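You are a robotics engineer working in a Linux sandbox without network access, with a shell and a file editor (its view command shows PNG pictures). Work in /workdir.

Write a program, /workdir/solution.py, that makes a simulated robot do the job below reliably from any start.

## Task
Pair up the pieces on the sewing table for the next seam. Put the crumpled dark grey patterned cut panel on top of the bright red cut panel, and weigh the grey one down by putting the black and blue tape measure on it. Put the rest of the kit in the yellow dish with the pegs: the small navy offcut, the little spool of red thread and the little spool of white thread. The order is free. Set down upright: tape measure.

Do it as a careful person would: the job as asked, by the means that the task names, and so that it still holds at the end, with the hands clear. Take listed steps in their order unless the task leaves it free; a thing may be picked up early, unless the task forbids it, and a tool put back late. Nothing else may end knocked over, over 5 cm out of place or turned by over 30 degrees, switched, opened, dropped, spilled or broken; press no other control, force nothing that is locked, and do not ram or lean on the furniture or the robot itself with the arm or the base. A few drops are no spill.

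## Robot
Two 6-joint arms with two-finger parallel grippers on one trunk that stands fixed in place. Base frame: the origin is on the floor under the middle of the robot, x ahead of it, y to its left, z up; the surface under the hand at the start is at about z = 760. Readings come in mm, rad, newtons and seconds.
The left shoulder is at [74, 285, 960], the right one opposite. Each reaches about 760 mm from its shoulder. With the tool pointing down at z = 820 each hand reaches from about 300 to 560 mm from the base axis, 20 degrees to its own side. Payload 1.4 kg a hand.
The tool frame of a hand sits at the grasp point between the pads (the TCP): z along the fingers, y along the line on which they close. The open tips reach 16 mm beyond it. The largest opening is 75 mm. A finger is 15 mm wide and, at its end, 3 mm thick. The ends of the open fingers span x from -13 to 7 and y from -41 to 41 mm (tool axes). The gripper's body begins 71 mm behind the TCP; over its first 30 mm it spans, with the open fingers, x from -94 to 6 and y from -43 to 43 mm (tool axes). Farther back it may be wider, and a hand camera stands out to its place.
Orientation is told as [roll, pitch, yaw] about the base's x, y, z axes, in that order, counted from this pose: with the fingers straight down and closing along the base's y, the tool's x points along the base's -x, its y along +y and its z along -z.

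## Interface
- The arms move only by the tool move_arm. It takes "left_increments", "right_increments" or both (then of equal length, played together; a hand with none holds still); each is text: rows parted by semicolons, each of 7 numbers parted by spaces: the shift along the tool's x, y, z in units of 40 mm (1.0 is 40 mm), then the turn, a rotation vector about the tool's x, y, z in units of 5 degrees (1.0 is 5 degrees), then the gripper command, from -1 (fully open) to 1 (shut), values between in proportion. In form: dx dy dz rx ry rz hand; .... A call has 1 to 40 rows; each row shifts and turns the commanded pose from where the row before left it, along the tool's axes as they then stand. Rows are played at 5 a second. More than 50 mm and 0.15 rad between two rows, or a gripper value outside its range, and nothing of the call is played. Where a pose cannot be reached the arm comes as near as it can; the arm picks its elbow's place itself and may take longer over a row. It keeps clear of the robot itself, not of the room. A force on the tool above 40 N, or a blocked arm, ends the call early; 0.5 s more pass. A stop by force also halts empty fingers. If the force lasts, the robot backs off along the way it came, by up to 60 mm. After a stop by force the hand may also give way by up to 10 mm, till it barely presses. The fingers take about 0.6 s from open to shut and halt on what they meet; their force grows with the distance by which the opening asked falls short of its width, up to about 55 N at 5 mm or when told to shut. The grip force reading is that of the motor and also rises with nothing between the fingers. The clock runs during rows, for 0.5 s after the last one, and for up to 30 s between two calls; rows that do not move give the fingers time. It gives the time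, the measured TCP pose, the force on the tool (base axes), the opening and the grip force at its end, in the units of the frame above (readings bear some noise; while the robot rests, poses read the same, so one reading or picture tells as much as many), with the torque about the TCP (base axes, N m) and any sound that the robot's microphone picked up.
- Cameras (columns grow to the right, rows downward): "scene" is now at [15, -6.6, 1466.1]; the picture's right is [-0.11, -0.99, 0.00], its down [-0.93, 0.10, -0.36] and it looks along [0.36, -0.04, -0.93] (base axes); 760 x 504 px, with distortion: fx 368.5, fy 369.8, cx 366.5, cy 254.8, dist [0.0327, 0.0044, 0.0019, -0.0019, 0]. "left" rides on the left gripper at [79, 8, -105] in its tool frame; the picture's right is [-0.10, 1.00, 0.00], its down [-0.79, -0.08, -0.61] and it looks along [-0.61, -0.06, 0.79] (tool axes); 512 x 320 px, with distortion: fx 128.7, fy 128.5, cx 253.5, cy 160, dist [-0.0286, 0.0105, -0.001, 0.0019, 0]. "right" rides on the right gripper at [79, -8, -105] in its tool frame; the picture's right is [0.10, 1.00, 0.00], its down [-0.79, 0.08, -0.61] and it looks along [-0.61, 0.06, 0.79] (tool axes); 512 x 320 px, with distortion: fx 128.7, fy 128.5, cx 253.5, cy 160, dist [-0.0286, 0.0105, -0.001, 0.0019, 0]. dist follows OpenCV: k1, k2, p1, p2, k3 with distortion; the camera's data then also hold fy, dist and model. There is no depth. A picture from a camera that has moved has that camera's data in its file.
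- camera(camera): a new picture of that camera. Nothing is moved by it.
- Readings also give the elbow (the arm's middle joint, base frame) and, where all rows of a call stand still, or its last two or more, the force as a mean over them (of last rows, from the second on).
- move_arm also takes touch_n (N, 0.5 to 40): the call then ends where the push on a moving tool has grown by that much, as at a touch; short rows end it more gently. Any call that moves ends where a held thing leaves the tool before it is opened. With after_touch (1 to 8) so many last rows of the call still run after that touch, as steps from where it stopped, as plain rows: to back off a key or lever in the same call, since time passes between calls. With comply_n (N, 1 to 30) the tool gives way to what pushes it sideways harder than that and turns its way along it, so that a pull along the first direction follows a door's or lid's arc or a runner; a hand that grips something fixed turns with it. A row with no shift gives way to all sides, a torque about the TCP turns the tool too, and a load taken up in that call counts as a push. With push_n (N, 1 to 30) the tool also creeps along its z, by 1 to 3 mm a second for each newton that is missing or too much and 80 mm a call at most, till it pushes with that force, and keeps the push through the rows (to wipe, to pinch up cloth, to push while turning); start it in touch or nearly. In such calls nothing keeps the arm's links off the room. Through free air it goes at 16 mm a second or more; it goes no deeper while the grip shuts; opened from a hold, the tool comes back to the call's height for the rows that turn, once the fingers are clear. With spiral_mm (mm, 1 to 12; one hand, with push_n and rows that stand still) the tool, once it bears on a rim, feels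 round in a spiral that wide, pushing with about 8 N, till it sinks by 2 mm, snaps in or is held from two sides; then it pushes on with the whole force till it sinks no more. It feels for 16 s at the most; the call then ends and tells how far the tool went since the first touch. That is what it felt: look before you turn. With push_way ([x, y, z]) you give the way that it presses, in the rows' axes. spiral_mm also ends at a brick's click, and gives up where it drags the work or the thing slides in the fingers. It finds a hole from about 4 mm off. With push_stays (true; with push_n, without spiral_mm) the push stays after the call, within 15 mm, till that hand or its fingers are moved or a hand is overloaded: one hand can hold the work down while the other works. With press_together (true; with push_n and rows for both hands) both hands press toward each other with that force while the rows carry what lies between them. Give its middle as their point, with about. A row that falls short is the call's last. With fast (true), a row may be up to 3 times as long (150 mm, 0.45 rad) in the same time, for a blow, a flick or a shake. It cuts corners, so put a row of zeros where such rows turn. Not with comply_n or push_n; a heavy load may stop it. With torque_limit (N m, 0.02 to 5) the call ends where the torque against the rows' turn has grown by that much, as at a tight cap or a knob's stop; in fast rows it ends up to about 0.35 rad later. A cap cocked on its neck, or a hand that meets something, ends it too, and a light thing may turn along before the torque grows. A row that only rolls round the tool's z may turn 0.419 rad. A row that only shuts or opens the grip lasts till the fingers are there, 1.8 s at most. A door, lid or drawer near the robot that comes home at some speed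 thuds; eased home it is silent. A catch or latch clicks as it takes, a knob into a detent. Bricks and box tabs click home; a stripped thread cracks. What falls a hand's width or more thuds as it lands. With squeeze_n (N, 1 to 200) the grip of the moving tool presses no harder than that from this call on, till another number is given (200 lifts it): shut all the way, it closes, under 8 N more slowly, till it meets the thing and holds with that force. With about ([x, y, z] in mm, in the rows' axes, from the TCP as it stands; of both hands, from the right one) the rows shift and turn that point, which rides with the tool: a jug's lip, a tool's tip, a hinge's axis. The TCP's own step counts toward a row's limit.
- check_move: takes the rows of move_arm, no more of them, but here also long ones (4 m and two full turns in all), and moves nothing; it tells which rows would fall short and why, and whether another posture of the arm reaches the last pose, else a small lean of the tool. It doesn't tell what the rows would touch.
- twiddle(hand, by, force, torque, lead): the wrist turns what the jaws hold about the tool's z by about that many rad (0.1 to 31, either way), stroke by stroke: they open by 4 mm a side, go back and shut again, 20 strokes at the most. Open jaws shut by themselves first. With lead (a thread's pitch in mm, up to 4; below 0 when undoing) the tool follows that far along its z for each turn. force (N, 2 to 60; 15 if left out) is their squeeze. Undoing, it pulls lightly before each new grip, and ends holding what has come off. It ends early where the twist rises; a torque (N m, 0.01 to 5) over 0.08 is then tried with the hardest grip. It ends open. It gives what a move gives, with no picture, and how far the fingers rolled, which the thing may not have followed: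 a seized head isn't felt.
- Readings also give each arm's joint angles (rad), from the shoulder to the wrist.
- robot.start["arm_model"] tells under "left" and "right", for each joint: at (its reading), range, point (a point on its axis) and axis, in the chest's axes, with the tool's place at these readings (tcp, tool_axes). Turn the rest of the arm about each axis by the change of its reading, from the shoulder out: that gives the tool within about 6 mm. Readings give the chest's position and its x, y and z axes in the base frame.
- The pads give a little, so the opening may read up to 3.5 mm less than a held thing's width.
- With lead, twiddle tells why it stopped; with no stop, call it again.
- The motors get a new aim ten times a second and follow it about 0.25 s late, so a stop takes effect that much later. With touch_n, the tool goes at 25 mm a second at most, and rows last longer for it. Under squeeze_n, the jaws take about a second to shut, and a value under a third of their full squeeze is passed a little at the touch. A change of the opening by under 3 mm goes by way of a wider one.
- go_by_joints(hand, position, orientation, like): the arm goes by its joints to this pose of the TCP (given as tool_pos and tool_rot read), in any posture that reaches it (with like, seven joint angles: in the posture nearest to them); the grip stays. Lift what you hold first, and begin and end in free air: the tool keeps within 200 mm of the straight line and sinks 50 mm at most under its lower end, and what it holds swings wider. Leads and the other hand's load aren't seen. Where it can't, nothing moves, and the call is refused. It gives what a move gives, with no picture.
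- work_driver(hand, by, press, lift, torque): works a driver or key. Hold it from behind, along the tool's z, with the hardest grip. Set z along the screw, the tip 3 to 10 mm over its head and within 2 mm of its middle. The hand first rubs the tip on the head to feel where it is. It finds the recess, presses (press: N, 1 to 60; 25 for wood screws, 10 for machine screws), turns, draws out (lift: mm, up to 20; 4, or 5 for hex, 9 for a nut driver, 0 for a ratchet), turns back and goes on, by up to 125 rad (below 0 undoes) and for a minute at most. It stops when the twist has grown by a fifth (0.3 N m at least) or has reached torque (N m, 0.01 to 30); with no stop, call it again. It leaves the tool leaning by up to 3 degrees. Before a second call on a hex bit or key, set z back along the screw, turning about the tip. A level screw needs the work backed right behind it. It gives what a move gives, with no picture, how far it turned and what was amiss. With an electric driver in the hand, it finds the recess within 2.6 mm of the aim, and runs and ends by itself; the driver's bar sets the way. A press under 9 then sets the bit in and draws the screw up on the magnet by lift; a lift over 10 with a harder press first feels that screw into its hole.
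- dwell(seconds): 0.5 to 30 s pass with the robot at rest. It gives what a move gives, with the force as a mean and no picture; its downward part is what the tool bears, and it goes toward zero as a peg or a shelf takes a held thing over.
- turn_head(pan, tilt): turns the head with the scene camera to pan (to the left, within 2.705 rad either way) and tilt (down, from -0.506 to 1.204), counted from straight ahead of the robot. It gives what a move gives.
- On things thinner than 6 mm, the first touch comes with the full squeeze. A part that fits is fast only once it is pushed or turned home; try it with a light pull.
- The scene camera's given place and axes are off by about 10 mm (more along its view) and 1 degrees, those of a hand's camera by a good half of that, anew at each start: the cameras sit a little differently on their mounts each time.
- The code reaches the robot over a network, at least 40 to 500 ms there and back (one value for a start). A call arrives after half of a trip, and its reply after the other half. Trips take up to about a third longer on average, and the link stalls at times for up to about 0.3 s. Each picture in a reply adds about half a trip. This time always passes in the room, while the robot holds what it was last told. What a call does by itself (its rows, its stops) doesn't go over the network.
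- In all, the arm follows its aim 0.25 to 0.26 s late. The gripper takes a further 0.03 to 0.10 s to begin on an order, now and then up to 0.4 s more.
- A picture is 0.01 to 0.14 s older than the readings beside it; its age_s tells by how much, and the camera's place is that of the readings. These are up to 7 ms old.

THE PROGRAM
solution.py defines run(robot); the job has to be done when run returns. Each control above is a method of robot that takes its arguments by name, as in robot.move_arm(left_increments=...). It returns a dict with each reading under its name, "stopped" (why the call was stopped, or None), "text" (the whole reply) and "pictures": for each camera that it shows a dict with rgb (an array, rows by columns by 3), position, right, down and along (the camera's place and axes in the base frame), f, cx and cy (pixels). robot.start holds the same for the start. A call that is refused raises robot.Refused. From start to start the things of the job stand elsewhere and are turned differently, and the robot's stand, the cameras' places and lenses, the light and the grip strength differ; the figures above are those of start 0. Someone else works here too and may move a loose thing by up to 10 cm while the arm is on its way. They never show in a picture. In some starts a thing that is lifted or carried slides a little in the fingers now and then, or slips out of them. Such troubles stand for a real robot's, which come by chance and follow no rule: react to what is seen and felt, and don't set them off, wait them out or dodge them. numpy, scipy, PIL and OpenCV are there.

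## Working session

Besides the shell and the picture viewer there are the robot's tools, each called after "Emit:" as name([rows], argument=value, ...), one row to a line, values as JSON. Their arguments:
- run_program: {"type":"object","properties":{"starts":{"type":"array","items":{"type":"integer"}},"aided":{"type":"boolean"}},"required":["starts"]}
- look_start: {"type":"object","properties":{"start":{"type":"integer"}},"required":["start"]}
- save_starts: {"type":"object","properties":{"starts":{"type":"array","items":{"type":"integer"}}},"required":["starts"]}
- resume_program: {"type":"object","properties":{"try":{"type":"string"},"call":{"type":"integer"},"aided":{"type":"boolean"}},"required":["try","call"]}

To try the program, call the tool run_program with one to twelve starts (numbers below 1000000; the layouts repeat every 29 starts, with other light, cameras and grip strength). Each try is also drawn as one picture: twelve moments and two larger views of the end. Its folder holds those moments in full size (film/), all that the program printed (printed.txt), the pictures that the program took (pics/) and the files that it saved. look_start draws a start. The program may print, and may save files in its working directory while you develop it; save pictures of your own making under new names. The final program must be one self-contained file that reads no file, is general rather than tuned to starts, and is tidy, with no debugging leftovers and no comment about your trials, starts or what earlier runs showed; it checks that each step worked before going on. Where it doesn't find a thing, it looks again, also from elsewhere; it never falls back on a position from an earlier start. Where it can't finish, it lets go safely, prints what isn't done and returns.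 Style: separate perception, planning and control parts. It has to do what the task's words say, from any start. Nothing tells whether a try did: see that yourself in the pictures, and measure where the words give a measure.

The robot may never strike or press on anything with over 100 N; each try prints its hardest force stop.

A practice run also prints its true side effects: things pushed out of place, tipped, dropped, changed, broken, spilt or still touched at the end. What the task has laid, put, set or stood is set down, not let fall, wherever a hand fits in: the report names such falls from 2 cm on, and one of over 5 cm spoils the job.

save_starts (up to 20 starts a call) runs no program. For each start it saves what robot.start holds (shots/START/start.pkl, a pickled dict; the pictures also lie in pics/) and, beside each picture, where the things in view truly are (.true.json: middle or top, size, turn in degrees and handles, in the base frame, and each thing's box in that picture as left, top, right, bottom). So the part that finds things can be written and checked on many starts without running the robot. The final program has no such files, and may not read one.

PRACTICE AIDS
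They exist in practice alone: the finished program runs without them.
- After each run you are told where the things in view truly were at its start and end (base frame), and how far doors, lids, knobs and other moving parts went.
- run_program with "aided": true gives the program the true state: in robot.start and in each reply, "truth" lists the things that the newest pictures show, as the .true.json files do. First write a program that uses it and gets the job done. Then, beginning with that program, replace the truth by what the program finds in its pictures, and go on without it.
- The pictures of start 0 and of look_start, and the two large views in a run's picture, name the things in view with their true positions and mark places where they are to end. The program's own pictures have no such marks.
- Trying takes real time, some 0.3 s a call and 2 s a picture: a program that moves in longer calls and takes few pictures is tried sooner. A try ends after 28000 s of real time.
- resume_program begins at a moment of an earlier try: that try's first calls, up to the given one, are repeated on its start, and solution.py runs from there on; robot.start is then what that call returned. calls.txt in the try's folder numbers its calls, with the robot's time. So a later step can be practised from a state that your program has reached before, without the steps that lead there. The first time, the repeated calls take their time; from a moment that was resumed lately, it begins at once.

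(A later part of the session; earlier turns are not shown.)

```bash
cd /workdir && cat src/a_common.py src/b_perceive.py
```

```text
"""Pair up two cut panels under a tape measure and tidy the rest of the kit into the peg dish.

Parts: shared geometry, perception, planning, control and the job itself.
Lengths are in mm and angles in degrees, in the robot's base frame, unless said otherwise.
A pose of a hand is an array [x, y, z, yaw, lean, roll]: yaw is the way the hand faces (from its
camera to its fingers), lean tips the fingers that way and roll tips them to the side.
"""
import itertools
from dataclasses import dataclass, replace

import cv2
import numpy as np
from scipy import ndimage
from scipy.spatial import ConvexHull
from scipy.spatial.transform import Rotation

# ======================================================================================
# Shared geometry
# ======================================================================================

TABLE_Z = 760.0
FULL_OPENING = 75.0
TIP_REACH = 16.0
UP = np.array([0.0, 0.0, 1.0])
FINGERS_DOWN = np.diag([-1.0, 1.0, -1.0])
SIDE = {"left": 1, "right": -1}

GREY, RED, OFFCUT, TAPE, DISH = "grey panel", "red panel", "navy offcut", "tape measure", "dish"
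THREADS = {"red spool": "red", "white spool": "white"}
GOALS = {OFFCUT: DISH, GREY: RED, TAPE: GREY, **dict.fromkeys(THREADS, DISH)}
PANELS = (GREY, RED)
CLOTHS = (*PANELS, OFFCUT)

BOARD_DEPTH = 320.0
OVERHANG = 40.0    # how far the other work on the table reaches over the seam onto the board
PEG_TOPS = 14.0
TAPE_SIZE = (76.0, 35.0, 65.0)
SPOOL_SIZE = (28.0, 28.0, 43.0)
DISH_SIZE = (130.0, 100.0, 25.0)


def wrap(angle, period=360.0):
    return (angle + period / 2) % period - period / 2


def heading(yaw):
    """The level unit vector that points along yaw."""
    yaw = np.radians(yaw)
    return np.stack([np.cos(yaw), np.sin(yaw), 0 * yaw], -1)


def level_axes(yaw):
    """The ways ahead, to the left and up, as rows."""
    ahead = heading(yaw)
    return np.stack([ahead, np.cross(UP, ahead), 0 * ahead + UP], -2)


def lattice(*counts):
    """All whole-numbered points up to so many steps from zero along each axis."""
    return np.array(list(itertools.product(*(range(-count, count + 1) for count in counts))), float)


def ring(radius, height, angles):
    return radius * heading(np.asarray(angles, float)) + height * UP


def bearing(vector):
    return np.degrees(np.arctan2(vector[..., 1], vector[..., 0]))


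def unit(vector):
    return vector / np.maximum(np.linalg.norm(vector, axis=-1, keepdims=True), 1e-9)


def tool_axes(pose):
    """The tool's axes, as columns, at one pose or many."""
    angles = np.asarray(pose)[..., [3, 5, 4]] * [1, 1, -1]
    turn = Rotation.from_euler("ZXY", angles.reshape(-1, 3), degrees=True).as_matrix()
    return (turn @ FINGERS_DOWN).reshape(angles.shape + (3,))


def pose_of(position, axes, near_yaw):
    yaw, roll, pitch = Rotation.from_matrix(axes @ FINGERS_DOWN).as_euler("ZXY", degrees=True)
    return np.array([*position, near_yaw + wrap(yaw - near_yaw), -pitch, roll])


def shifted(pose, offset):
    moved = np.array(pose, float)
    moved[..., :3] += offset
    return moved


def placed(points, poses):
    """Tool points in the base frame, for one pose or many."""
    return poses[..., None, :3] + points @ np.swapaxes(tool_axes(poses), -1, -2)


@dataclass
class Thing:
    """A thing on the table, as the upright box around it; yaw is the way of its first size.

    It rests on something floor above the table. A cloth also has cover: the points of the table on
    which it was seen. A tape measure that lies on its side has its foot to the left of yaw.
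    """
    name: str
    centre: np.ndarray
    size: tuple
    yaw: float = 0.0
    upright: bool = True
    floor: float = 0.0
    quality: float = 1.0
    cover: np.ndarray = None
    seen_close: bool = False

    @property
    def top(self):
        return self.centre[2] + self.size[2] / 2

    @property
    def toppled(self):
        """Whether it lies on its side though it has to stand."""
        return self.name == TAPE and not self.upright

    @property
    def corners(self):
        return self.centre + lattice(1, 1, 1) * self.size / 2 @ level_axes(self.yaw)

    def local(self, points):
        return (points - self.centre) @ level_axes(self.yaw).T

    def distance(self, points):
        """The distance of points from the box, below zero inside it."""
        excess = np.abs(self.local(points)) - np.array(self.size) / 2
        return np.linalg.norm(np.maximum(excess, 0), axis=-1) + np.minimum(excess.max(-1), 0)

    def margin(self, points):
        """How far points lie inside the thing's outline, seen from above."""
        if self.cover is None:
            return (np.array(self.size[:2]) / 2 - np.abs(self.local(points)[..., :2])).min(-1)
        sides = ConvexHull(self.cover[:, :2]).equations
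        return -(points[..., :2] @ sides[:, :2].T + sides[:, 2]).max(-1)

    def moved(self, offset):
        return replace(self, centre=self.centre + offset,
                       cover=None if self.cover is None else self.cover + offset)


@dataclass
class Seam:
    """The line on which the dark front board meets the pale top that bears the machine."""
    normal: np.ndarray
    offset: float

    def depth(self, points):
        return points @ self.normal - self.offset


@dataclass
class Table:
    """What is known of the sewing table: its seam and the things on it, by name.

    lookalikes are what the head took for a thing and a hand then did not find.
    """
    seam: Seam
    things: dict
    lookalikes: tuple = ()

    def correct(self, offset):
        """Shifts all that only the head camera has seen."""
        self.seam.offset += self.seam.normal @ offset
        self.things = {name: thing if thing.seen_close else thing.moved(offset)
                       for name, thing in self.things.items()}


MOUNT = Thing("robot's mounting plate", np.array([0.0, 0.0, 840.0]), (336.0, 800.0, 80.0))


# ======================================================================================
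# Perception
# ======================================================================================

CELL = 2.0    # the spacing of the points at which the table is searched


def ramp(value, low, high):
    return np.clip((value - low) / (high - low), 0, 1)


def blur(image, sigma):
    return cv2.GaussianBlur(image.astype(np.float32), (0, 0), sigma)


def tones(channels):
    """How light each pixel is, and how much red and blue it has over green; on a log scale."""
    red, green, blue = np.log(channels + 8)
    return (red + green + blue) / 3, red - green, blue - green


def balanced(rgb):
    """A picture's channels, brightened if it is dim and rid of most of its colour cast."""
    gain = np.clip(185 / (np.percentile(rgb[..., 1], 96) + 1), 1, 3)
    channels = gain * blur(rgb, 0.6 * np.sqrt(gain)).transpose(2, 0, 1)
    light, warm, cool = tones(channels)
    plain = np.hypot(warm, cool) <= max(0.35, np.percentile(np.hypot(warm, cool), 20))
    pale = plain & (light >= np.percentile(light[plain], 80))
    cast = np.array([np.median(warm[pale]) - 0.03, 0, np.median(cool[pale]) + 0.07], np.float32)
    return (channels * np.exp(-0.85 * cast)[:, None, None]).astype(np.float32)


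class Picture:
    """One camera picture, as maps of how much each pixel has of the colours that matter."""

    def __init__(self, data, correction=0.0):
        self.data = data
        self.position = np.array(data["position"]) + correction
        self.close = bool(self.position[2] < TABLE_Z + 450)
        self.axes = np.array([data["right"], data["down"], data["along"]])
        self.channels = balanced(data["rgb"])
        light, warm, cool = tones(self.channels)
        self.maps = {
            "light": light,
            "hidden": np.zeros(light.shape, np.float32),
            "red": ramp(warm + 0.7 * np.minimum(cool, 0), 0.35, 0.7),
            "yellow": ramp(cool, -0.3, -0.6) * ramp(warm, 0.42, 0.3),
            "blue": ramp(cool - warm, -0.05, 0.55) * ramp(cool, -0.05, 0.1),
            "navy": ramp(cool, 0.08, 0.24) * ramp(warm, 0.2, 0.08) * ramp(light, 4.7, 4.4),
            "grey": ramp(cool, -0.03, 0.05) * ramp(warm, 0.45, 0.25) * ramp(light, 5.3, 5.1),
            "white": ramp(np.hypot(warm - 0.02, cool + 0.04), 0.22, 0.11) * ramp(light, 3.6, 4.1),
        }
        thin_lines = cv2.morphologyEx(self.maps["blue"], cv2.MORPH_TOPHAT, np.ones((7, 7)))
        self.maps["near blue"] = cv2.dilate(np.minimum(self.maps["blue"] + self.close * thin_lines, 1), None)

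    def pixels(self, points):
        data = self.data
        x, y, z = np.moveaxis((points - self.position) @ self.axes.T, -1, 0)
        x, y = x / np.maximum(z, 1), y / np.maximum(z, 1)
        k1, k2, p1, p2, k3 = data["dist"]
        r2 = np.minimum(x * x + y * y, 9)
        radial = 1 + r2 * (k1 + r2 * (k2 + r2 * k3))
        column = data["f"] * (x * radial + 2 * p1 * x * y + p2 * (r2 + 2 * x * x)) + data["cx"]
        row = data["fy"] * (y * radial + p1 * (r2 + 2 * y * y) + 2 * p2 * x * y) + data["cy"]
        return np.stack([np.where(z > 1, row, -1), column])

    def sample(self, points, *colours):
        """The named maps at the places where points appear; zero outside the picture."""
        pixels = self.pixels(points)
        values = [ndimage.map_coordinates(self.maps[colour], pixels, order=1) for colour in colours]
        return values if len(values) > 1 else values[0]

    def contrast(self, points, across):
        """How plainly edges run through the points."""
        sides = self.pixels(np.array([points + across, points - across]))
        steps = [np.subtract(*ndimage.map_coordinates(channel, sides, order=1)) for channel in self.channels]
        return np.sqrt(np.linalg.norm(steps, axis=0)).mean(-1)

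    def paint(self, colour, points, value):
        """Sets a map in and around the outline of the points, if they are well before the camera."""
        if (unit(points - self.position) @ self.axes[2]).min() > 0.25:
            outline = cv2.convexHull(self.pixels(points)[::-1].T.round().astype(np.int32))
            self.maps[colour] = np.ascontiguousarray(self.maps[colour])
            cv2.fillConvexPoly(self.maps[colour], outline, value)
            cv2.polylines(self.maps[colour], [outline], True, value, 5)


@dataclass
class Area:
    """A round part of the table to search, cut down to some depths behind the seam and off some things."""
    centre: np.ndarray
    radius: float
    seam: Seam = None
    depths: tuple = (-BOARD_DEPTH, 50.0)
    off: tuple = ()

    def grid(self, height):
        """A square of points at a height over the table, and which of them belong to the area."""
        steps = np.arange(-self.radius, self.radius + CELL, CELL)
        x, y = np.meshgrid(steps, steps, indexing="ij")
        points = np.stack([x + self.centre[0], y + self.centre[1], 0 * x + TABLE_Z + height], -1)
        inside = np.hypot(x, y) <= self.radius
        if self.seam:
            depth = self.seam.depth(points)
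            inside &= (depth > self.depths[0]) & (depth < self.depths[1])
        for thing in filter(None, self.off):
            inside[inside] = thing.margin(points[inside]) < -8
        return points, inside


def best_shift(score, steps, counts):
    """The shift with the best score: on a grid of so many steps each way, then on ever finer ones."""
    best, moves = np.zeros(len(counts)), lattice(*counts)
    for scale in (1, 0.6, 0.6, 0.3, 0.3, 0.15):
        shifts = best + scale * moves @ steps
        best, moves = shifts[score(shifts).argmax()], lattice(*np.minimum(counts, 1))
    return best


# The ends of the straight edges of an open finger that its hand's camera sees, in tool axes.
FINGER_EDGES = np.array([[(11.3, 38.1, 3.9), (11.3, 46.8, -28.1)],
                         [(11.3, 46.8, -28.1), (11.3, 57.7, -53.1)],
                         [(11.3, 36.3, -8.1), (11.3, 38.8, -53.1)],
                         [(-15.4, 37.5, -3.1), (-32.5, 37.5, -30.1)]])


def camera_shift(views):
    """How far a hand's camera sits from its given place, in tool axes.

    views are pictures of the fully open fingers, each with the hand's pose.
    """
    edges = np.concatenate([FINGER_EDGES, FINGER_EDGES * [1, -1, 1]])
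    points = np.linspace(edges[:, 0], edges[:, 1], 10).reshape(-1, 3)

    def score(shifts):
        return sum(picture.contrast(placed(points - shifts[:, None], pose), 1.4 * tool_axes(pose)[:, 1])
                   for picture, pose in views)

    picture, pose = views[0]
    return best_shift(score, np.diag([1.4, 1.4, 2.6]) @ picture.axes @ tool_axes(pose), (9, 9, 9))


def behind_mount(picture, points):
    """Whether the robot's mounting plate hides the points from the camera."""
    if picture.position[2] < MOUNT.top:
        return np.zeros(points.shape[:-1], bool)
    share = (MOUNT.top - points[..., 2:]) / (picture.position[2] - points[..., 2:])
    return MOUNT.distance(points + share * (picture.position - points)) < 12


def find_seam(picture):
    """The longest straight border with dark in front of it and pale behind it."""
    def contrast(yaw, offsets):
        along = np.arange(-800, 800, 8)[:, None] * heading(yaw + 90)
        points = offsets[:, None, None] * heading(yaw) + along + TABLE_Z * UP
        score = 1.0
        for gap in (5, 14):
            front = picture.sample(points - gap * heading(yaw), "light")
            back, white = picture.sample(points + gap * heading(yaw), "light", "white")
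            score = score * ramp(back - front, 0.1, 0.9) * white * (front > 0)
        return 8 * score.sum(-1)

    yaw, offset = 0.0, 550.0
    for yaws, offsets in ((np.arange(-70, 70, 1.0), np.arange(-300, 300, 4.0)),
                          (np.arange(-1, 1, 0.1), np.arange(-10, 10, 0.5))):
        scores = np.array([contrast(yaw + change, offset + offsets) for change in yaws])
        i, j = np.unravel_index(scores.argmax(), scores.shape)
        yaw, offset = yaw + yaws[i], offset + offsets[j]
    return Seam(heading(yaw), offset) if scores.max() > 200 else None


# ---- Cloth: patches of one colour, seen from straight above ----


def disc(diameter):
    cells = 2 * int(diameter / CELL / 2) + 1
    return cv2.getStructuringElement(cv2.MORPH_ELLIPSE, (cells, cells))


def patches(picture, area, colour, height, narrowest):
    """The points of each patch of a colour, with its print filled in; the largest comes first.

    A patch may go on behind what is marked as hidden.
    """
    points, inside = area.grid(height)
    inside &= ~behind_mount(picture, points)

    def filled(values):
        mask = ((blur(values, 1.2) > 0.5) & inside).astype(np.uint8)
        holes, _ = ndimage.label(cv2.morphologyEx(mask, cv2.MORPH_CLOSE, disc(10)) == 0)
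        return ((holes == 0) | (np.bincount(holes.ravel())[holes] * CELL**2 < 800)).astype(np.uint8)

    seen, hidden = picture.sample(points, colour, "hidden")
    whole = cv2.morphologyEx(filled(np.maximum(seen, hidden)), cv2.MORPH_OPEN, disc(narrowest))
    labels, count = ndimage.label(whole)
< truncated lines 373-441 >
...fined(place):
        def score(shifts):
            return likeness(*shifted_place(place, shifts)) - (shifts[:, 2] / 90)**2

        steps = np.diag([0.6 * step, 0.6 * step, 8.0, 0.6 * turn])
        shift = best_shift(score, steps, (1, 1, int(picture.close), int(turn > 0)))[None]
        return tuple(value[0] for value in (*shifted_place(place, shift), score(shift)))

    scores = np.concatenate([likeness(part[:, :3], part[:, 3])
                             for part in np.array_split(places, len(places) // 2000 + 1)])
    fits = []
    for _ in range(6):
        place = places[scores.argmax()]
        close = np.linalg.norm((places - place)[:, :2], axis=1) < 3 * step
        scores[close & (np.abs(wrap((places - place)[:, 3])) <= 2 * turn)] = -np.inf
        fits.append(refined(place))
    return max(fits, key=lambda fit: fit[2])


def places_near(picture, area, colour, height, reach, step, yaws=(0,)):
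    """Places [x, y, z, yaw] at a height over the area that have some of a colour within reach."""
    points, inside = area.grid(height)
    near = ndimage.distance_transform_edt(picture.sample(points, colour) < 0.65) * CELL <= reach
    every = np.s_[::int(step / CELL), ::int(step / CELL)]
    spots = points[every][(near & inside)[every]]
    spots = spots[~behind_mount(picture, spots)]
    return np.column_stack([np.repeat(spots, len(yaws), 0), np.tile(yaws, len(spots))])


DISH_TAPER = 3.0     # how far the foot of the dish's wall stands inside its rim


def find_dish(picture, area):
    """Fits the dish's outline, which has yellow inside it and none outside."""
    length, width, height = DISH_SIZE
    steps = np.linspace(-0.36, 0.36, 8)
    half = np.array([(length * s, width / 2, 0, 0, 1, 0) for s in steps]
                    + [(length / 2, width * s, 0, 1, 0, 0) for s in steps])
    sides, outward = np.split(np.concatenate([half, -half]), 2, axis=1)

    def likeness(centres, yaws):
        normals = outward @ level_axes(yaws)
        rim = centres[:, None] + sides @ level_axes(yaws) + height / 2 * UP
        wall_shows = ((height * normals - DISH_TAPER * UP) * (picture.position - rim)).sum(-1) > 0
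        outline = rim - wall_shows[..., None] * 0.9 * (DISH_TAPER * normals + height * UP)
        return sum(-np.sign(gap) * picture.sample(outline + gap * normals, "yellow").mean(-1)
                   for gap in (-6, -1.5, 2.5, 8)) / 2

    heights = height / 2 + np.array([-8, 0, 8] if picture.close else [0])
    places = np.vstack([places_near(picture, area, "yellow", z, 40, 10, range(0, 180, 15)) for z in heights])
    centre, yaw, quality = best_fit(picture, likeness, places, 10, 15)
    return Thing(DISH, centre, DISH_SIZE, yaw, quality=quality) if quality > 0.35 else None


def spool_sides(picture, centres, axes):
    """Axes for each spool, as rows: toward the camera, sideways, and toward its end that shows."""
    view = unit(picture.position - centres)
    facing = (axes * view).sum(-1, keepdims=True)
    axes = np.where(facing < 0, -axes, axes)
    side = unit(np.cross(axes, view))
    return np.stack([np.cross(side, axes), side, axes], -2), np.abs(facing[..., 0])


def spool_outline(margin, count=6):
    """Points round the two ends and along the two flanks of a spool, as it is seen."""
    radius, arc = SPOOL_SIZE[0] / 2 + margin, np.linspace(-80, 80, count)
    ends = ring(radius, -SPOOL_SIZE[2] / 2 - margin * heading(arc)[:, :1], arc)
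    flanks = ring(radius - 1.3, np.linspace(-14, 14, count)[:, None], [90])
    return np.concatenate([ends, -ends, flanks, -flanks])


def spool_likeness(picture, thread, centres, axes, crowded):
    """How much it looks as if a spool of that thread lay along each axis through each centre.

    Where it is crowded, a part of the spool may be hidden.
    """
    end = SPOOL_SIZE[2] / 2
    turned, facing = spool_sides(picture, centres, axes)

    def seen(points, *colours):
        return picture.sample(centres[:, None] + points @ turned, *colours)

    inner, outer = (seen(spool_outline(margin), "light", "red", "yellow") for margin in (-2.5, 3))
    step, red, yellow = np.subtract(inner, outer)
    edges = np.tanh(np.maximum(step, -0.6 * step) / 0.4 + 2 * np.maximum(red - yellow, 0))
    edges = edges.reshape(-1, 4, 6).mean(-1)
    cap_light, cap = seen(ring(9, end, range(0, 360, 45)), "light", "white")
    hole = np.tanh((cap_light.min(-1) - seen(ring(0, end, [0]), "light")[:, 0]) / 0.15)
    cap_shows = ramp(facing, 0.15, 0.4)
    red, white = seen(np.concatenate([ring(12.7, z, (-40, 0, 40)) for z in (-13, -4, 6)]), "red", "white")
    wound = np.sort(red if thread == "red" else white * (1 - red))[:, 4 * crowded:].mean(-1)
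    if thread == "red":
        wound = np.minimum(wound * (1.2 + 3 * ramp(facing, 0.9, 0.97)), 1)
    else:
        wound = wound * ramp(red[:, 6:].mean(-1), 0.7, 0.2)
    weakest = edges[:, 1] if crowded else edges[:, [0, 2, 3]].min(-1)
    shape = 0.6 * edges.mean(-1) + 0.4 * weakest + 0.15 * hole * cap_shows
    apart = 1 - seen(spool_outline(7), "red").mean(-1)
    bright_cap = cap.mean(-1) * ramp(cap_light.mean(-1) + 0.3 * picture.close, 4.2, 4.9)
    return shape * wound * apart * (1 - cap_shows * (1 - bright_cap))


def find_spool(picture, area, name, floor=0.0, stood=True):
    """Finds a spool on something floor above the table; in doubt it stands or lies as it did before."""
    thread = THREADS[name]
    diameter, _, length = SPOOL_SIZE
    found = []
    for upright, size in ((True, SPOOL_SIZE), (False, (length, diameter, diameter))):
        def likeness(centres, yaws):
            axes = UP if upright else heading(yaws)
            return spool_likeness(picture, thread, centres, axes, crowded=upright and floor > 0)

        yaws, turn = ((0,), 0) if upright else (range(0, 180, 30), 30)
        places = places_near(picture, area, thread, floor + size[2] / 2, 16, 4, yaws)
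        centre, yaw, quality = best_fit(picture, likeness, places, 4, turn)
        found.append(Thing(name, centre, size, yaw, upright, floor, quality - 0.1 * (upright != stood)))
    spool = max(found, key=lambda spool: spool.quality)
    if spool.quality < 0.42:
        return None
    return snapped(picture, spool) if picture.close else spool


def snapped(picture, spool):
    """The spool, shifted till its outline lies right on the edges in the picture."""
    turned, _ = spool_sides(picture, spool.centre, UP if spool.upright else heading(spool.yaw))
    outline, outer = (spool.centre + spool_outline(margin, 12) @ turned for margin in (0, 1))
    view = unit(spool.centre - picture.position)

    def score(shifts):
        rise = spool.top + shifts[:, 2] - spool.size[2] - spool.floor - TABLE_Z
        return picture.contrast(outline + shifts[:, None], outer - outline) - (rise / 30)**2

    steps = np.array([turned[1], np.cross(turned[1], view), 4 * view])
    return spool.moved(best_shift(score, steps, (3, 3, 5)))


def tape_skin():
    """Points on the tape measure, from its hub; their normals, scaled by area; which are blue."""
    skin = []
    for side in (-1, 1):
        for x, z in itertools.product(np.arange(-20, 21, 5), repeat=2):
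            covered = abs(x) < 11 if side > 0 else (abs(x) < 19 and abs(z) < 12)
            if np.hypot(x, z) < 23:
                skin.append([x, 17.3 * side, z, 0, 25 * side, 0, not covered])
        for x, z, _ in heading(np.arange(0, 360, 15)):
            skin.append([25.5 * x, 16.5 * side, 25.5 * z, 18 * x, 16 * side, 18 * z, True])
            skin.append([30.5 * x, 15 * side, 30.5 * z, 0, 30 * side, 0, False])
    for angle, y in itertools.product(np.arange(-40, 221, 7.5), np.arange(-10, 11, 4)):
        x, z, _ = heading(angle)
        button = np.hypot((angle - 48) / 18, y / 8.5) < 1
        radius = 34.5 if button else 32.5
        skin.append([radius * x, y, radius * z, 17 * x, 0, 17 * z, button])
    skin = np.array(skin, float)
    return skin[:, :3], skin[:, 3:6], skin[:, 6] > 0


TAPE_SKIN = tape_skin()


def tape_likeness(picture, centres, axes):
    """How well the blue side plates and button on the black case fit at each centre, with these axes."""
    points, normals, is_blue = TAPE_SKIN
    centres = centres[:, None]
    view = unit(picture.position - centres)
    shown = np.maximum((view @ axes.transpose(0, 2, 1))[:, 0] @ normals.T, 0)
    met = np.mean(picture.sample(centres + points[is_blue] @ axes, "blue", "near blue", "near blue"), 0)
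    blue, light = picture.sample(centres + points[~is_blue] @ axes, "blue", "light")
    wrong = (shown[:, ~is_blue] * np.maximum(blue, 0.5 * ramp(light, 4.6, 5.0))).sum(-1)
    side = unit(np.cross(view, UP))
    around = centres + ring(44, 0, range(0, 360, 20)) @ np.concatenate([side, np.cross(side, view), view], 1)
    apart = ramp((picture.sample(around, "blue") > 0.6).mean(-1), 0.5, 0.1)
    return apart * (shown[:, is_blue] * met).sum(-1) / (shown[:, is_blue].sum(-1) + wrong + 30)


def lying_tape_likeness(picture, centres, yaws, label_up):
    """The printed label tells which side is up, and the button on the rim which way the top lies."""
    side = -1 if label_up else 1
    axes = np.array([[side, 0, 0], [0, 0, side], [0, -1, 0]]) @ level_axes(yaws)
    face = 2 * lattice(3, 3, 0) + TAPE_SIZE[1] / 2 * UP
    light = picture.sample(centres[:, None] + face, "light")
    sheen = light @ face @ np.linalg.pinv(face)
    printed = ramp((light - sheen).std(-1), 0.02, 0.08)
    outward = heading(np.array([42, 48, 54]))[:, [0, 2, 1]] @ axes
    shown = ramp((outward * unit(picture.position - centres[:, None])).sum(-1), -0.25, -0.1)
    button = (shown * picture.sample(centres[:, None] + 35 * outward, "near blue")).mean(-1)
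    return tape_likeness(picture, centres, axes) * (0.85 + 0.15 * button - 0.4 * abs(printed - label_up))


def find_tape(picture, area, last=None):
    """Finds the tape measure; in doubt it stands or lies as it did before."""
    offcut = find_offcut(picture, replace(area, radius=area.radius + 110), 1600)
    for colour in ("blue", "near blue") if offcut else ():
        picture.paint(colour, offcut.cover, 0)
    length, thickness, tall = TAPE_SIZE
    stood = last is None or last.upright
    found = []
    for upright, label_up in ((True, False), (False, False), (False, True)):
        def likeness(centres, yaws):
            if upright:
                return tape_likeness(picture, centres, level_axes(yaws))
            turned = 0 if stood else np.abs(wrap(yaws - last.yaw)) > 45
            return lying_tape_likeness(picture, centres, yaws, label_up) - 0.06 * turned

        size = TAPE_SIZE if upright else (length, tall, thickness)
        places = places_near(picture, area, "near blue", size[2] / 2 + 16, 22, 6, range(0, 360, 20))
        centre, yaw, quality = best_fit(picture, likeness, places - (0, 0, 16, 0), 6, 20)
        quality -= 0.06 * (upright != stood)
        if quality > 0.3:
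            found.append(Thing(TAPE, centre, size, yaw, upright, quality=quality))
    return max(found, key=lambda tape: tape.quality, default=None)


def find_held_tape(picture, pose):
    """Where the hub of an upright tape measure sits between the fingers: [ahead, 0, up], or None."""
    hand = tool_axes(pose * [1, 1, 1, 1, 0, 1]).T * [[-1], [1], [-1]]
    fits = []
    for yaw in (0, 180):
        def score(places):
            pitched = Rotation.from_euler("y", places[:, 3:], degrees=True).as_matrix()
            hubs = pose[:3] + (places[:, :3] - 18 * UP) @ hand
            likeness = tape_likeness(picture, hubs, pitched @ level_axes(yaw) @ hand)
            return likeness - (places[:, 3] / 100)**2 - (places[:, 0] / 100)**2

        place = best_shift(score, np.diag([4.0, 1.2, 3.0, 10.0]), (5, 2, 11, 1))[None]
        fits.append((score(place)[0], place[0, :3] * [1, 0, 1] - 18 * UP))
    quality, seat = max(fits, key=lambda fit: fit[0])
    return seat if quality > 0.2 else None


# ---- The whole table ----


def find(picture, area, name, last=None):
    """Looks for a thing in an area; last is how it was seen before."""
    if name in THREADS:
        floor, stood = (last.floor, last.upright) if last else (0.0, True)
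        return find_spool(picture, area, name, floor, stood)
    area = replace(area, off=())
    if name == TAPE:
        return find_tape(picture, area, last)
    if name == GREY:
        return find_grey_panel(picture, replace(area, depths=(-BOARD_DEPTH, 200)))
    return {RED: find_red_panel, OFFCUT: find_offcut, DISH: find_dish}[name](picture, area)


def find_close(picture, table, name, point, radius, last):
    """Looks for a thing round a point, in a picture from a hand."""
    area = Area(point, radius, table.seam, off=(table.things.get(RED),))
    if name == GREY and TAPE in table.things:
        picture.paint("hidden", table.things[TAPE].corners, 1)
    thing = find(picture, area, name, last)
    return thing and replace(thing, seen_close=True)


def find_spool_anywhere(picture, board, name, dish, last):
    """A spool loose on the board, likeliest where it was; or in the dish, if it may have been put there."""
    was_loose = last is not None and not last.floor
    found = [find_spool(picture, board, name, 0.0, not last or last.upright)]
    if was_loose:
        found.append(find(picture, Area(last.centre, 30), name, last))
    if dish:
        found = [spool for spool in found if spool and dish.margin(spool.centre) < -2]
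    if dish and not was_loose:
        kept = find_spool(picture, Area(dish.centre, 66), name, PEG_TOPS)
        found.append(kept if kept and dish.margin(kept.centre) > 5 else None)

    def likelihood(spool):
        unmoved = last is not None and np.linalg.norm(spool.centre - last.centre) < 35
        return spool.quality + 0.15 * unmoved - 0.1 * (spool.floor > 0)

    return max(filter(None, found), key=likelihood, default=None)


def find_all(picture, table):
    """The things that an overview shows. The kit is sought from the red panel on to the right."""
    seam, known = table.seam, table.things
    red = find(picture, Area(seam.normal * seam.offset, 750, seam), RED)
    corner = red.centre if red else seam.normal * seam.offset
    board = Area(corner + 500 * np.cross(seam.normal, UP), 620, seam, off=(known.get(RED, red),))
    found = {RED: red} | {name: find(picture, board, name, known.get(name)) for name in (DISH, OFFCUT, TAPE)}
    if found[DISH] and not found[OFFCUT] and OFFCUT not in known:
        found[OFFCUT] = find_offcut(picture, Area(found[DISH].centre, 80), 400, 8, PEG_TOPS)
    for name in THREADS:
        ruled_out = board.off + tuple(thing for thing in table.lookalikes if thing.name == name)
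        found[name] = find_spool_anywhere(picture, replace(board, off=ruled_out), name, found[DISH],
                                          known.get(name))
    if found[TAPE]:
        picture.paint("hidden", found[TAPE].corners, 1)
    found[GREY] = find(picture, Area(corner + 110 * seam.normal, 290, seam), GREY)
    return {name: thing for name, thing in found.items() if thing}
```

```bash
cd /workdir && sed -n 190,275p src/b_perceive.py; ps aux | grep -c t13; cat /tmp/dim.txt
```

```text
    def filled(values):
        mask = ((blur(values, 1.2) > 0.5) & inside).astype(np.uint8)
        holes, _ = ndimage.label(cv2.morphologyEx(mask, cv2.MORPH_CLOSE, disc(10)) == 0)
        return ((holes == 0) | (np.bincount(holes.ravel())[holes] * CELL**2 < 800)).astype(np.uint8)

    seen, hidden = picture.sample(points, colour, "hidden")
    whole = cv2.morphologyEx(filled(np.maximum(seen, hidden)), cv2.MORPH_OPEN, disc(narrowest))
    labels, count = ndimage.label(whole)
    labels *= filled(seen * (1 - hidden))
    return sorted((points[labels == label + 1] for label in range(count)), key=len, reverse=True)


def cloth(name, points, height):
    _, sides, yaw = cv2.minAreaRect(points[:, :2].astype(np.float32))
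    centre = np.array([*points.mean(0)[:2], TABLE_Z + height / 2])
    return Thing(name, centre, (max(sides), min(sides), height), yaw + 90 * (sides[1] > sides[0]),
                 cover=points)


def sized(found, least, most=np.inf):
    return [points for points in found if least < len(points) * CELL**2 < most]


def find_red_panel(picture, area):
    parts = sized(patches(picture, area, "red", 8, 14), 900)
    if sum(map(len, parts)) * CELL**2 < 2500:
        return None
    near = [part for part in parts if np.linalg.norm(part.mean(0) - parts[0].mean(0)) < 170]
    return cloth(RED, np.concatenate(near), 34)


def find_grey_panel(picture, area):
    """Once it has been laid on the board, it stands in higher folds and less of it may show."""
    for points in sized(patches(picture, area, "grey", 8, 26), 1800, 25000):
        navy, light = picture.sample(points, "navy", "light")
        if navy.mean() > 0.4 or np.percentile(light, 70) < 3.6:
            continue
        if area.seam.depth(points).mean() < -OVERHANG:
            view = picture.position - points
            return cloth(GREY, points + 14 * view / view[:, 2:], 56)
        if picture.close or sized([points], 4000):
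            return cloth(GREY, points, 26)
    return None


def with_known_range(panel, known, pose):
    """The more a hand leans, the worse it judges how far ahead a cloth begins: that stays as it was known."""
    ahead = heading(pose[3])
    gap = np.percentile(known.cover @ ahead, 1) - np.percentile(panel.cover @ ahead, 1)
    return panel.moved(ramp(pose[4], 10, 45) * gap * ahead) if abs(gap) < 55 else panel


def find_offcut(picture, area, least=1000, narrowest=18, floor=0.0):
    """The largest patch that is evenly navy, as the tape measure's case is not."""
    for points in sized(patches(picture, area, "navy", floor + 3, narrowest), least, 8000):
        navy, blue = picture.sample(points, "navy", "blue")
        if navy.mean() > 0.88 and np.ptp(np.percentile(blue, (15, 85))) < 0.35:
            return cloth(OFFCUT, points, 6)
    return None


# ---- Rigid things: a model of their looks, tried at many places ----


def best_fit(picture, likeness, places, step, turn=0.0):
    """The centre and yaw with the best likeness, and that likeness: the most promising places, refined.

    From close up, the apparent size also tells how far along the line of sight the thing is.
    """
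    if not len(places):
        return None, None, -np.inf

    def shifted_place(place, shifts):
        centres = place[:3] + shifts[:, :3] * [1, 1, 0]
        return centres + shifts[:, 2:3] * unit(picture.position - centres), place[3] + shifts[:, 3]

    def refined(place):
        def score(shifts):
            return likeness(*shifted_place(place, shifts)) - (shifts[:, 2] / 90)**2

        steps = np.diag([0.6 * step, 0.6 * step, 8.0, 0.6 * turn])
        shift = best_shift(score, steps, (1, 1, int(picture.close), int(turn > 0)))[None]
        return tuple(value[0] for value in (*shifted_place(place, shift), score(shift)))

    scores = np.concatenate([likeness(part[:, :3], part[:, 3])
                             for part in np.array_split(places, len(places) // 2000 + 1)])
4
```

```bash
cd /workdir && cat src/d_control.py src/e_job.py
```

```text
# ======================================================================================
# Control
# ======================================================================================


class StepFailed(Exception):
    """A step did not work out; the job looks again before it goes on."""


class Link:
    """The robot, with its latest readings."""

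    def __init__(self, robot):
        self.robot = robot
        self.readings = robot.start

    def call(self, control, **arguments):
        try:
            self.readings = control(**arguments)
        except self.robot.Refused as refusal:
            raise StepFailed(f"a move was refused: {refusal}") from refusal

    def move(self, rows, **options):
        """Plays rows of equal number, given for each hand."""
        texts = {f"{hand}_increments": "; ".join(" ".join(f"{v:.5f}" for v in row) for row in part)
                 for hand, part in rows.items()}
        self.call(self.robot.move_arm, **texts, **options)

    def move_by_joints(self, hand, pose):
        angles = Rotation.from_matrix(tool_axes(pose) @ FINGERS_DOWN).as_euler("xyz")
        self.call(self.robot.go_by_joints, hand=hand, position=pose[:3].tolist(), orientation=angles.tolist())

    def turn_head(self, pan, tilt):
        self.robot.turn_head(pan=pan, tilt=tilt)

    def picture(self, camera):
        return self.robot.camera(camera=camera)["pictures"][camera]


class Arm:
    """Moves one hand, and keeps track of the pose that it was last told."""

    MOST_ROWS = 40

    def __init__(self, link, hand):
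        self.link, self.hand = link, hand
        self.kinematics = Kinematics(link.readings, hand)
        self.command = self.pose
        self.opening = FULL_OPENING

    def reading(self, name):
        return np.array(self.link.readings[f"{self.hand}_{name}"])

    @property
    def pose(self):
        position = self.reading("tool_pos")
        axes = Rotation.from_euler("xyz", self.reading("tool_rot")).as_matrix() @ FINGERS_DOWN
        return pose_of(position, axes, self.kinematics.azimuth(position))

    @property
    def width(self):
        return float(self.reading("gripper_width"))

    def row(self, start, end):
        axes = tool_axes(start)
        turn = Rotation.from_matrix(axes.T @ tool_axes(end)).as_rotvec(degrees=True)
        return [*((end - start)[:3] @ axes / 40), *(turn / 5), 1 - 2 * self.opening / FULL_OPENING]

    def play(self, poses, **options):
        for first in range(0, len(poses), self.MOST_ROWS):
            part = [self.command, *poses[first:first + self.MOST_ROWS]]
            self.link.move({self.hand: [self.row(a, b) for a, b in zip(part, part[1:])]}, **options)
            reply = self.link.readings
            if reply["stopped"] or "short by" in reply["text"]:
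                self.command = self.pose
                raise StepFailed(reply["stopped"] or f"the {self.hand} arm fell short")
            self.command = np.array(part[-1], float)

    def path(self, waypoints, speed):
        """One pose for each row of a way through the waypoints at speed (mm a second)."""
        corners = [self.command, *waypoints]
        return np.concatenate([line(a, b, speed / 5, 7.5) for a, b in zip(corners, corners[1:])])

    def move(self, *waypoints, speed=150.0):
        self.play(self.path(waypoints, speed))

    def settle(self, target, level=False):
        """Goes to target and makes up for the lag of the soft joints; with level, not for that in height."""
        self.move(target, speed=75)
        for _ in range(2):
            miss = (target - self.pose)[:3] * [1, 1, not level]
            aim = shifted(self.command, 0.9 * miss)
            if not (2.5 < np.linalg.norm(miss) < 25 and self.kinematics.solve(aim)[0]):
                break
            self.move(aim, speed=75)

    def touch_down(self, expected, step, press):
        """Lowers the hand in steps, till it stops following and its command lies press under it.

        Well over the expected height it presses more, as a fold or the joints' friction may hold it up.
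        """
        while self.pose[2] > expected - 20 and self.pose[2] - self.command[2] < press + 12:
            before = self.pose[2]
            self.move(shifted(self.command, -step * UP))
            height = self.pose[2]
            doubt = 7 * ramp(height - expected, 5, 15)
            if before - height < 0.4 * step and height - self.command[2] > press + doubt:
                break

    def grip(self, opening, **options):
        self.opening = opening
        self.play([self.command], **options)

    def holds(self, grip):
        return self.opening == 0 and grip.widths[0] < self.width < grip.widths[1]

    def travel(self, space, goal, load=None, share=1.0):
        """Goes through free air to goal, or a share of the way, round whatever stands there."""
        waypoints = space.route(self.command, goal, max(self.opening, self.width), load)
        if waypoints is None:
            raise StepFailed(f"the {self.hand} arm has no free way")
        poses = self.path(waypoints, 200 if load is None else 120)
        self.play(poses[:max(round(share * len(poses)), 1)])
        lag = np.abs(self.pose - self.command)
        if lag[:3].max() > 25 or lag[3:].max() > 6:
            self.command = self.pose
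            raise StepFailed(f"the {self.hand} arm did not get there")

    def withdraw(self, rise):
        """Draws the hand back and up, as far as the arm's reach allows."""
        for share in (1, 0.6, 0.3):
            goal = backed_off(self.command, share * rise)
            if self.kinematics.solve(goal)[0]:
                return self.move(goal, speed=75)

    def park(self, space=None):
        """Draws the hand in, high over the table, and swings it out of the head camera's view."""
        arm = self.kinematics
        if np.allclose(self.command, arm.parked):
            return
        waypoints = space and space.route(self.command, arm.parked, self.opening)
        swing = np.linspace(arm.azimuth(self.command), arm.parked[3], 5)
        try:
            self.move(*(waypoints or map(arm.folded, swing)), speed=200)
        except StepFailed:
            if not self.link.readings["stopped"]:
                self.link.move_by_joints(self.hand, arm.folded(arm.azimuth(self.command)))
                self.command = arm.folded(arm.azimuth(self.command))
            raise


# ======================================================================================
# The job
# ======================================================================================


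class Scout:
    """Takes the pictures and keeps the table's state up to date."""

    HEAD_POSES = ((0.0, 1.05), (-0.4, 1.15), (0.45, 1.15))
    SAME_PLACE = 38.0    # the most by which the head's and a hand's camera disagree

    def __init__(self, link, arms):
        self.link, self.arms = link, arms
        self.table = None
        self.correction = np.zeros(3)
        self.head = None
        self.first_views = {hand: (Picture(link.readings["pictures"][hand]), arm.pose)
                            for hand, arm in arms.items()}
        self.camera_shifts = {}

    def clear_view(self):
        """Parks both arms; the first time, each hand's camera also finds its own place."""
        for hand, arm in self.arms.items():
            arm.park(self.table and Space(arm.kinematics, self.table))
            if hand not in self.camera_shifts:
                views = [self.first_views[hand], (Picture(self.link.picture(hand)), arm.pose)]
                self.camera_shifts[hand] = camera_shift(views)

    def overview(self, head):
        if head != self.head:
            self.link.turn_head(*head)
            self.head = head
        return Picture(self.link.picture("scene"), self.correction)

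    def close_up(self, arm):
        return Picture(self.link.picture(arm.hand), tool_axes(arm.pose) @ self.camera_shifts[arm.hand])

    def survey(self):
        """Looks over the whole table, and again from elsewhere for whatever doesn't show."""
        self.clear_view()
        seen = set()
        for head in self.HEAD_POSES:
            picture = self.overview(head)
            seam = self.table.seam if self.table else find_seam(picture)
            if seam is None:
                continue
            self.table = self.table or Table(seam, {})
            for name, thing in find_all(picture, self.table).items():
                if name not in seen:
                    seen.add(name)
                    self.note(thing)
            if not self.missing(seen):
                break
        if not self.table:
            raise StepFailed("the sewing table is not in view")
        for name in self.missing(seen):
            self.search(name)
        return self.table

    def missing(self, seen):
        """What was not seen, but for cloth that lies under what belongs on it."""
        covered = {name for name, sign in ((RED, GREY), (GREY, TAPE), (OFFCUT, OFFCUT))
                   if is_in_place(sign, self.table)}
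        return sorted({*GOALS, *GOALS.values()} - seen - covered)

    def note(self, thing):
        """What lies in the dish goes with it. A better view that still holds is kept."""
        things = self.table.things
        known = things.get(thing.name)
        for name in GOALS:
            if GOALS[name] == thing.name == DISH and is_in_place(name, self.table):
                things[name] = things[name].moved(thing.centre - known.centre)
        if thing.seen_close or not (known and self.still_holds(known, thing)):
            things[thing.name] = thing

    def still_holds(self, known, seen):
        """Whether the head shows just a part of a known cloth, or the tape measure where a hand saw it."""
        if seen.name in CLOTHS:
            return len(seen.cover) < 0.9 * len(known.cover) and (known.margin(seen.cover) > -15).mean() > 0.8
        apart = np.linalg.norm((seen.centre - known.centre)[:2])
        return seen.name == TAPE and known.seen_close and apart < (12 if seen.upright == known.upright else 55)

    def inspect(self, name, point, last):
        """Looks for a thing round a point with a hand's camera."""
        view = plan_look([arm.kinematics for arm in self.arms.values()], self.table, point)
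        if view is None:
            return None
        arm = self.arms[view[0]]
        arm.opening = FULL_OPENING
        arm.travel(Space(arm.kinematics, self.table), view[1])
        thing = find_close(self.close_up(arm), self.table, name, point, 200, last)
        if thing:
            self.note(thing)
        self.clear_view()
        return thing

    def search(self, name):
        """Tries a thing's last place, and then the whole board, from close up."""
        things, seam = self.table.things, self.table.seam
        last = things.pop(name, None)
        if last and self.inspect(name, last.centre, last):
            return
        goal = things.get(GOALS.get(name))
        board = [seam.normal * (seam.offset - 130) + along * np.cross(UP, seam.normal)
                 for along in range(-500, 501, 250)]
        for point in ([goal.centre] if goal else []) + board:
            if self.inspect(name, point, None):
                return

    def sight(self, arm, name):
        """Finds a thing from the hand over it, as far round its last place as it may have been moved."""
        known = self.table.things[name]
        radius = 135 + (known.size[0] / 2 if name in CLOTHS else 0)
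        thing = find_close(self.close_up(arm), self.table, name, known.centre, radius, known)
        if thing is None:
            self.table.lookalikes += () if known.seen_close else (known,)
            raise StepFailed(f"the {name} does not show from the {arm.hand} hand")
        if name == GREY:
            thing = with_known_range(thing, known, arm.pose)
        shift = (thing.centre - known.centre) * [1, 1, 0]
        turn = wrap(thing.yaw - known.yaw, 180) if name == TAPE else 0
        if np.linalg.norm(shift) < self.SAME_PLACE and abs(turn) < 25 and thing.upright == known.upright:
            thing.yaw -= 0.5 * turn
            if not known.seen_close and name not in PANELS and np.allclose(thing.size, known.size, rtol=0.15):
                self.recalibrate(shift)
        self.note(thing)

    def recalibrate(self, shift):
        """Brings the head camera's places toward those that the hands' cameras give."""
        step = shift * (0.5 if self.correction.any() else 1.0)
        self.correction += step
        self.table.correct(step)


class Transfer:
    """One hand brings one thing to its goal."""

    def __init__(self, scout, arm, name, plan):
        self.scout, self.arm, self.name, self.plan = scout, arm, name, plan
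        self.table, self.grip = scout.table, GRIPS[name]
        self.load = None

    def space(self, *ignored):
        return Space(self.arm.kinematics, self.table, ignored)

    @property
    def thing(self):
        return self.table.things[self.name]

    def replan(self, held=False):
        plan = plan_move(self.arm.kinematics, self.name, self.table, self.plan.stop, self.plan, held)
        if plan is None:
            raise StepFailed(f"the {self.arm.hand} arm has no safe way to move the {self.name}")
        self.plan = plan

    def check_hold(self):
        if not self.arm.holds(self.grip):
            raise StepFailed(f"the {self.name} is not between the fingers")

    def carry_out(self):
        """A thing that was taken and not set down by touch has to be found anew."""
        try:
            self.home_in()
            self.take()
            if self.name == GREY:
                self.drape()
            elif self.name == RED:
                self.arm.move(shifted(self.plan.grasp, DRAW_OUT + 12 * UP), speed=50)
            else:
                self.carry()
                self.lower(self.plan.release)
            self.let_go()
        except StepFailed:
            self.give_up()
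            raise
        finally:
            if self.load is not None:
                del self.table.things[self.name]

    def home_in(self):
        """Comes down over the thing in two stages; at each it looks and corrects till it is in line."""
        self.arm.opening = self.grip.taking
        rise = HOVER
        for _ in range(7):
            aim = self.plan.grasp
            self.arm.travel(self.space(), backed_off(aim, rise))
            self.scout.sight(self.arm, self.name)
            if self.name == TAPE and is_in_place(TAPE, self.table):
                raise StepFailed(f"from close up, the {TAPE} shows in its place")
            self.replan()
            off = np.linalg.norm(self.plan.grasp - aim)
            if rise == CARRY and off < (20 if self.name in CLOTHS else 12):
                return
            rise = CARRY if off < 30 else HOVER
        raise StepFailed(f"the {self.name} does not stay in one place")

    def take(self):
        arm, grasp = self.arm, self.plan.grasp
        arm.move(backed_off(grasp, CARRY - 5), speed=75)
        if self.name in CLOTHS:
            arm.settle(shifted(grasp, 10 * UP))
            arm.touch_down(grasp[2] + 6, step=5, press=4)
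            arm.move(shifted(arm.command, -8 * UP))
        else:
            if not self.thing.upright:
                arm.settle(backed_off(grasp, 35))
            arm.settle(grasp)
        self.note_seat(seat_of(self.thing, arm.pose))
        arm.grip(0, squeeze_n=self.grip.squeeze)
        self.check_hold()

    def note_seat(self, seat):
        self.plan.seat, self.load = seat, load_points(self.thing, seat)

    def drape(self):
        space = self.space(*CLOTHS)
        hanging, *laying = drape_path(self.plan.release)
        self.arm.move(*plan_pull(space, self.plan.grasp), speed=90)
        self.arm.travel(space, hanging, self.load)
        self.check_hold()
        self.arm.move(*laying, speed=75)

    def carry(self):
        """Brings the thing over its goal, low over the table."""
        self.arm.move(backed_off(self.plan.grasp, CARRY), speed=75)
        if self.name == TAPE and not self.thing.toppled:
            self.carry_tape()
        elif GOALS[self.name] == DISH and not self.plan.stop:
            self.carry_to_dish()
        else:
            self.approach()

    def approach(self, share=1.0):
        """The tape measure comes in over the folds of the panels, which it would push along."""
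        self.check_hold()
        release = self.plan.release
        over_panels = self.name == TAPE and not self.plan.stop
        above = shifted(release, 74 * UP) if over_panels else backed_off(release, 32)
        self.arm.travel(self.space(self.name, OFFCUT), above, self.load, share)
        self.check_hold()

    def carry_tape(self):
        """Watches how the tape measure sits in the fingers; one that slides at once is taken anew."""
        if self.tape_slide() > 15:
            raise StepFailed(f"the {TAPE} slid in the fingers")
        for share in (0.4, 1.0):
            self.replan(held=True)
            self.approach(share)
            slide = self.tape_slide()
            if slide > 6:
                self.arm.move(shifted(self.arm.command, slide * UP), speed=75)
        self.replan(held=True)
        self.approach()

    def tape_slide(self):
        """How far the tape measure has sunk in the fingers since the last look."""
        self.check_hold()
        seat, before = find_held_tape(self.scout.close_up(self.arm), self.arm.pose), self.plan.seat[2]
        if seat is not None:
            self.note_seat(seat)
        return before - self.plan.seat[2]

    def carry_to_dish(self):
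        """Looks at the dish from over it, and follows it if it was moved."""
        for _ in range(3):
            self.approach()
            before = self.table.things[DISH].centre
            self.scout.sight(self.arm, DISH)
            self.replan(held=True)
            if np.linalg.norm(self.table.things[DISH].centre - before) < 25:
                return self.approach()
        raise StepFailed("the dish does not stay in one place")

    def lower(self, pose):
        """Lowers the held thing until it bears on what is under it; the tape measure flattens the folds."""
        arm = self.arm
        if self.name in CLOTHS:
            return arm.settle(pose)
        rise, step, press = (30, 6, 9) if self.name == TAPE else (10, 4, 5)
        arm.settle(shifted(pose, rise * UP), level=True)
        arm.touch_down(pose[2] - 2, step, press)
        self.check_hold()
        centre = arm.pose[:3] + self.plan.seat @ level_axes(pose[3])
        dish = self.table.things.get(DISH)
        floor = PEG_TOPS if dish and dish.margin(centre) > 0 else 0.0
        self.table.things[self.name] = replace(self.plan.stop or self.thing, centre=centre, floor=floor,
                                               seen_close=False)
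        self.load = None

    def let_go(self):
        self.arm.grip(max(self.grip.leaving, min(self.arm.width + 15, FULL_OPENING)))
        self.arm.withdraw(HOVER)

    def give_up(self):
        """Sets down what the hand still holds, and draws the hand clear."""
        arm = self.arm
        if arm.opening == 0 and arm.width > self.grip.widths[0]:
            try:
                if np.linalg.norm((arm.pose - self.plan.grasp)[:3]) > 15:
                    self.lower(self.go_back())
            finally:
                self.let_go()
        else:
            arm.withdraw(max(TABLE_Z + 115 - arm.command[2], 10))
            arm.grip(self.grip.taking)

    def go_back(self):
        """Carries the thing back if there is a way; gives the pose at which to set it down."""
        grasp = self.plan.grasp
        sunk = 10 if self.name in CLOTHS else seat_of(self.thing, grasp)[2] - self.plan.seat[2]
        place = shifted(grasp, sunk * UP)
        try:
            self.arm.travel(self.space(self.name), backed_off(place, 32), self.load)
        except StepFailed:
            place = shifted(self.arm.command, (place - self.arm.command)[2] * UP)
        return place


class Job:
    TRIES = 8

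    def __init__(self, robot):
        link = Link(robot)
        self.arms = {hand: Arm(link, hand) for hand in SIDE}
        self.scout = Scout(link, self.arms)
        self.tries = dict.fromkeys(GOALS, 0)
        self.undone = list(GOALS)
        self.red_drawn_out = False

    def next_transfer(self, table):
        """The first step that is still to do and can be done now."""
        for name in self.undone:
            waiting = {TAPE: overlap(table) < 0.5, GREY: TAPE not in self.undone}.get(name)
            if waiting or self.tries[name] >= self.TRIES or not {name, GOALS[name]} <= table.things.keys():
                continue
            arms = [arm.kinematics for arm in self.arms.values()]
            if name == GREY and not self.red_drawn_out and (plan := plan_draw_out(arms, table)):
                self.red_drawn_out = True
                return Transfer(self.scout, self.arms[plan.hand], RED, plan)
            plan = best_plan(arms, name, table) or (name not in CLOTHS and plan_detour(arms, name, table))
            if plan:
                self.tries[name] += 1
                return Transfer(self.scout, self.arms[plan.hand], name, plan)
        return None

    def carry_out(self):
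        """Looks, does one step, and looks again, until a look shows nothing more that it can do."""
        failed_looks = 0
        while failed_looks < 3:
            try:
                failed_looks += 1
                table = self.scout.survey()
                failed_looks = 0
                self.undone = [name for name in GOALS if not is_in_place(name, table)]
                transfer = self.next_transfer(table)
                if transfer is None:
                    break
                transfer.carry_out()
            except StepFailed as failure:
                print(f"Looking again: {failure}")
        for name in self.undone:
            print(f"Not done: the {name} is not {'in' if GOALS[name] == DISH else 'on'} the {GOALS[name]}.")


def run(robot):
    Job(robot).carry_out()
```

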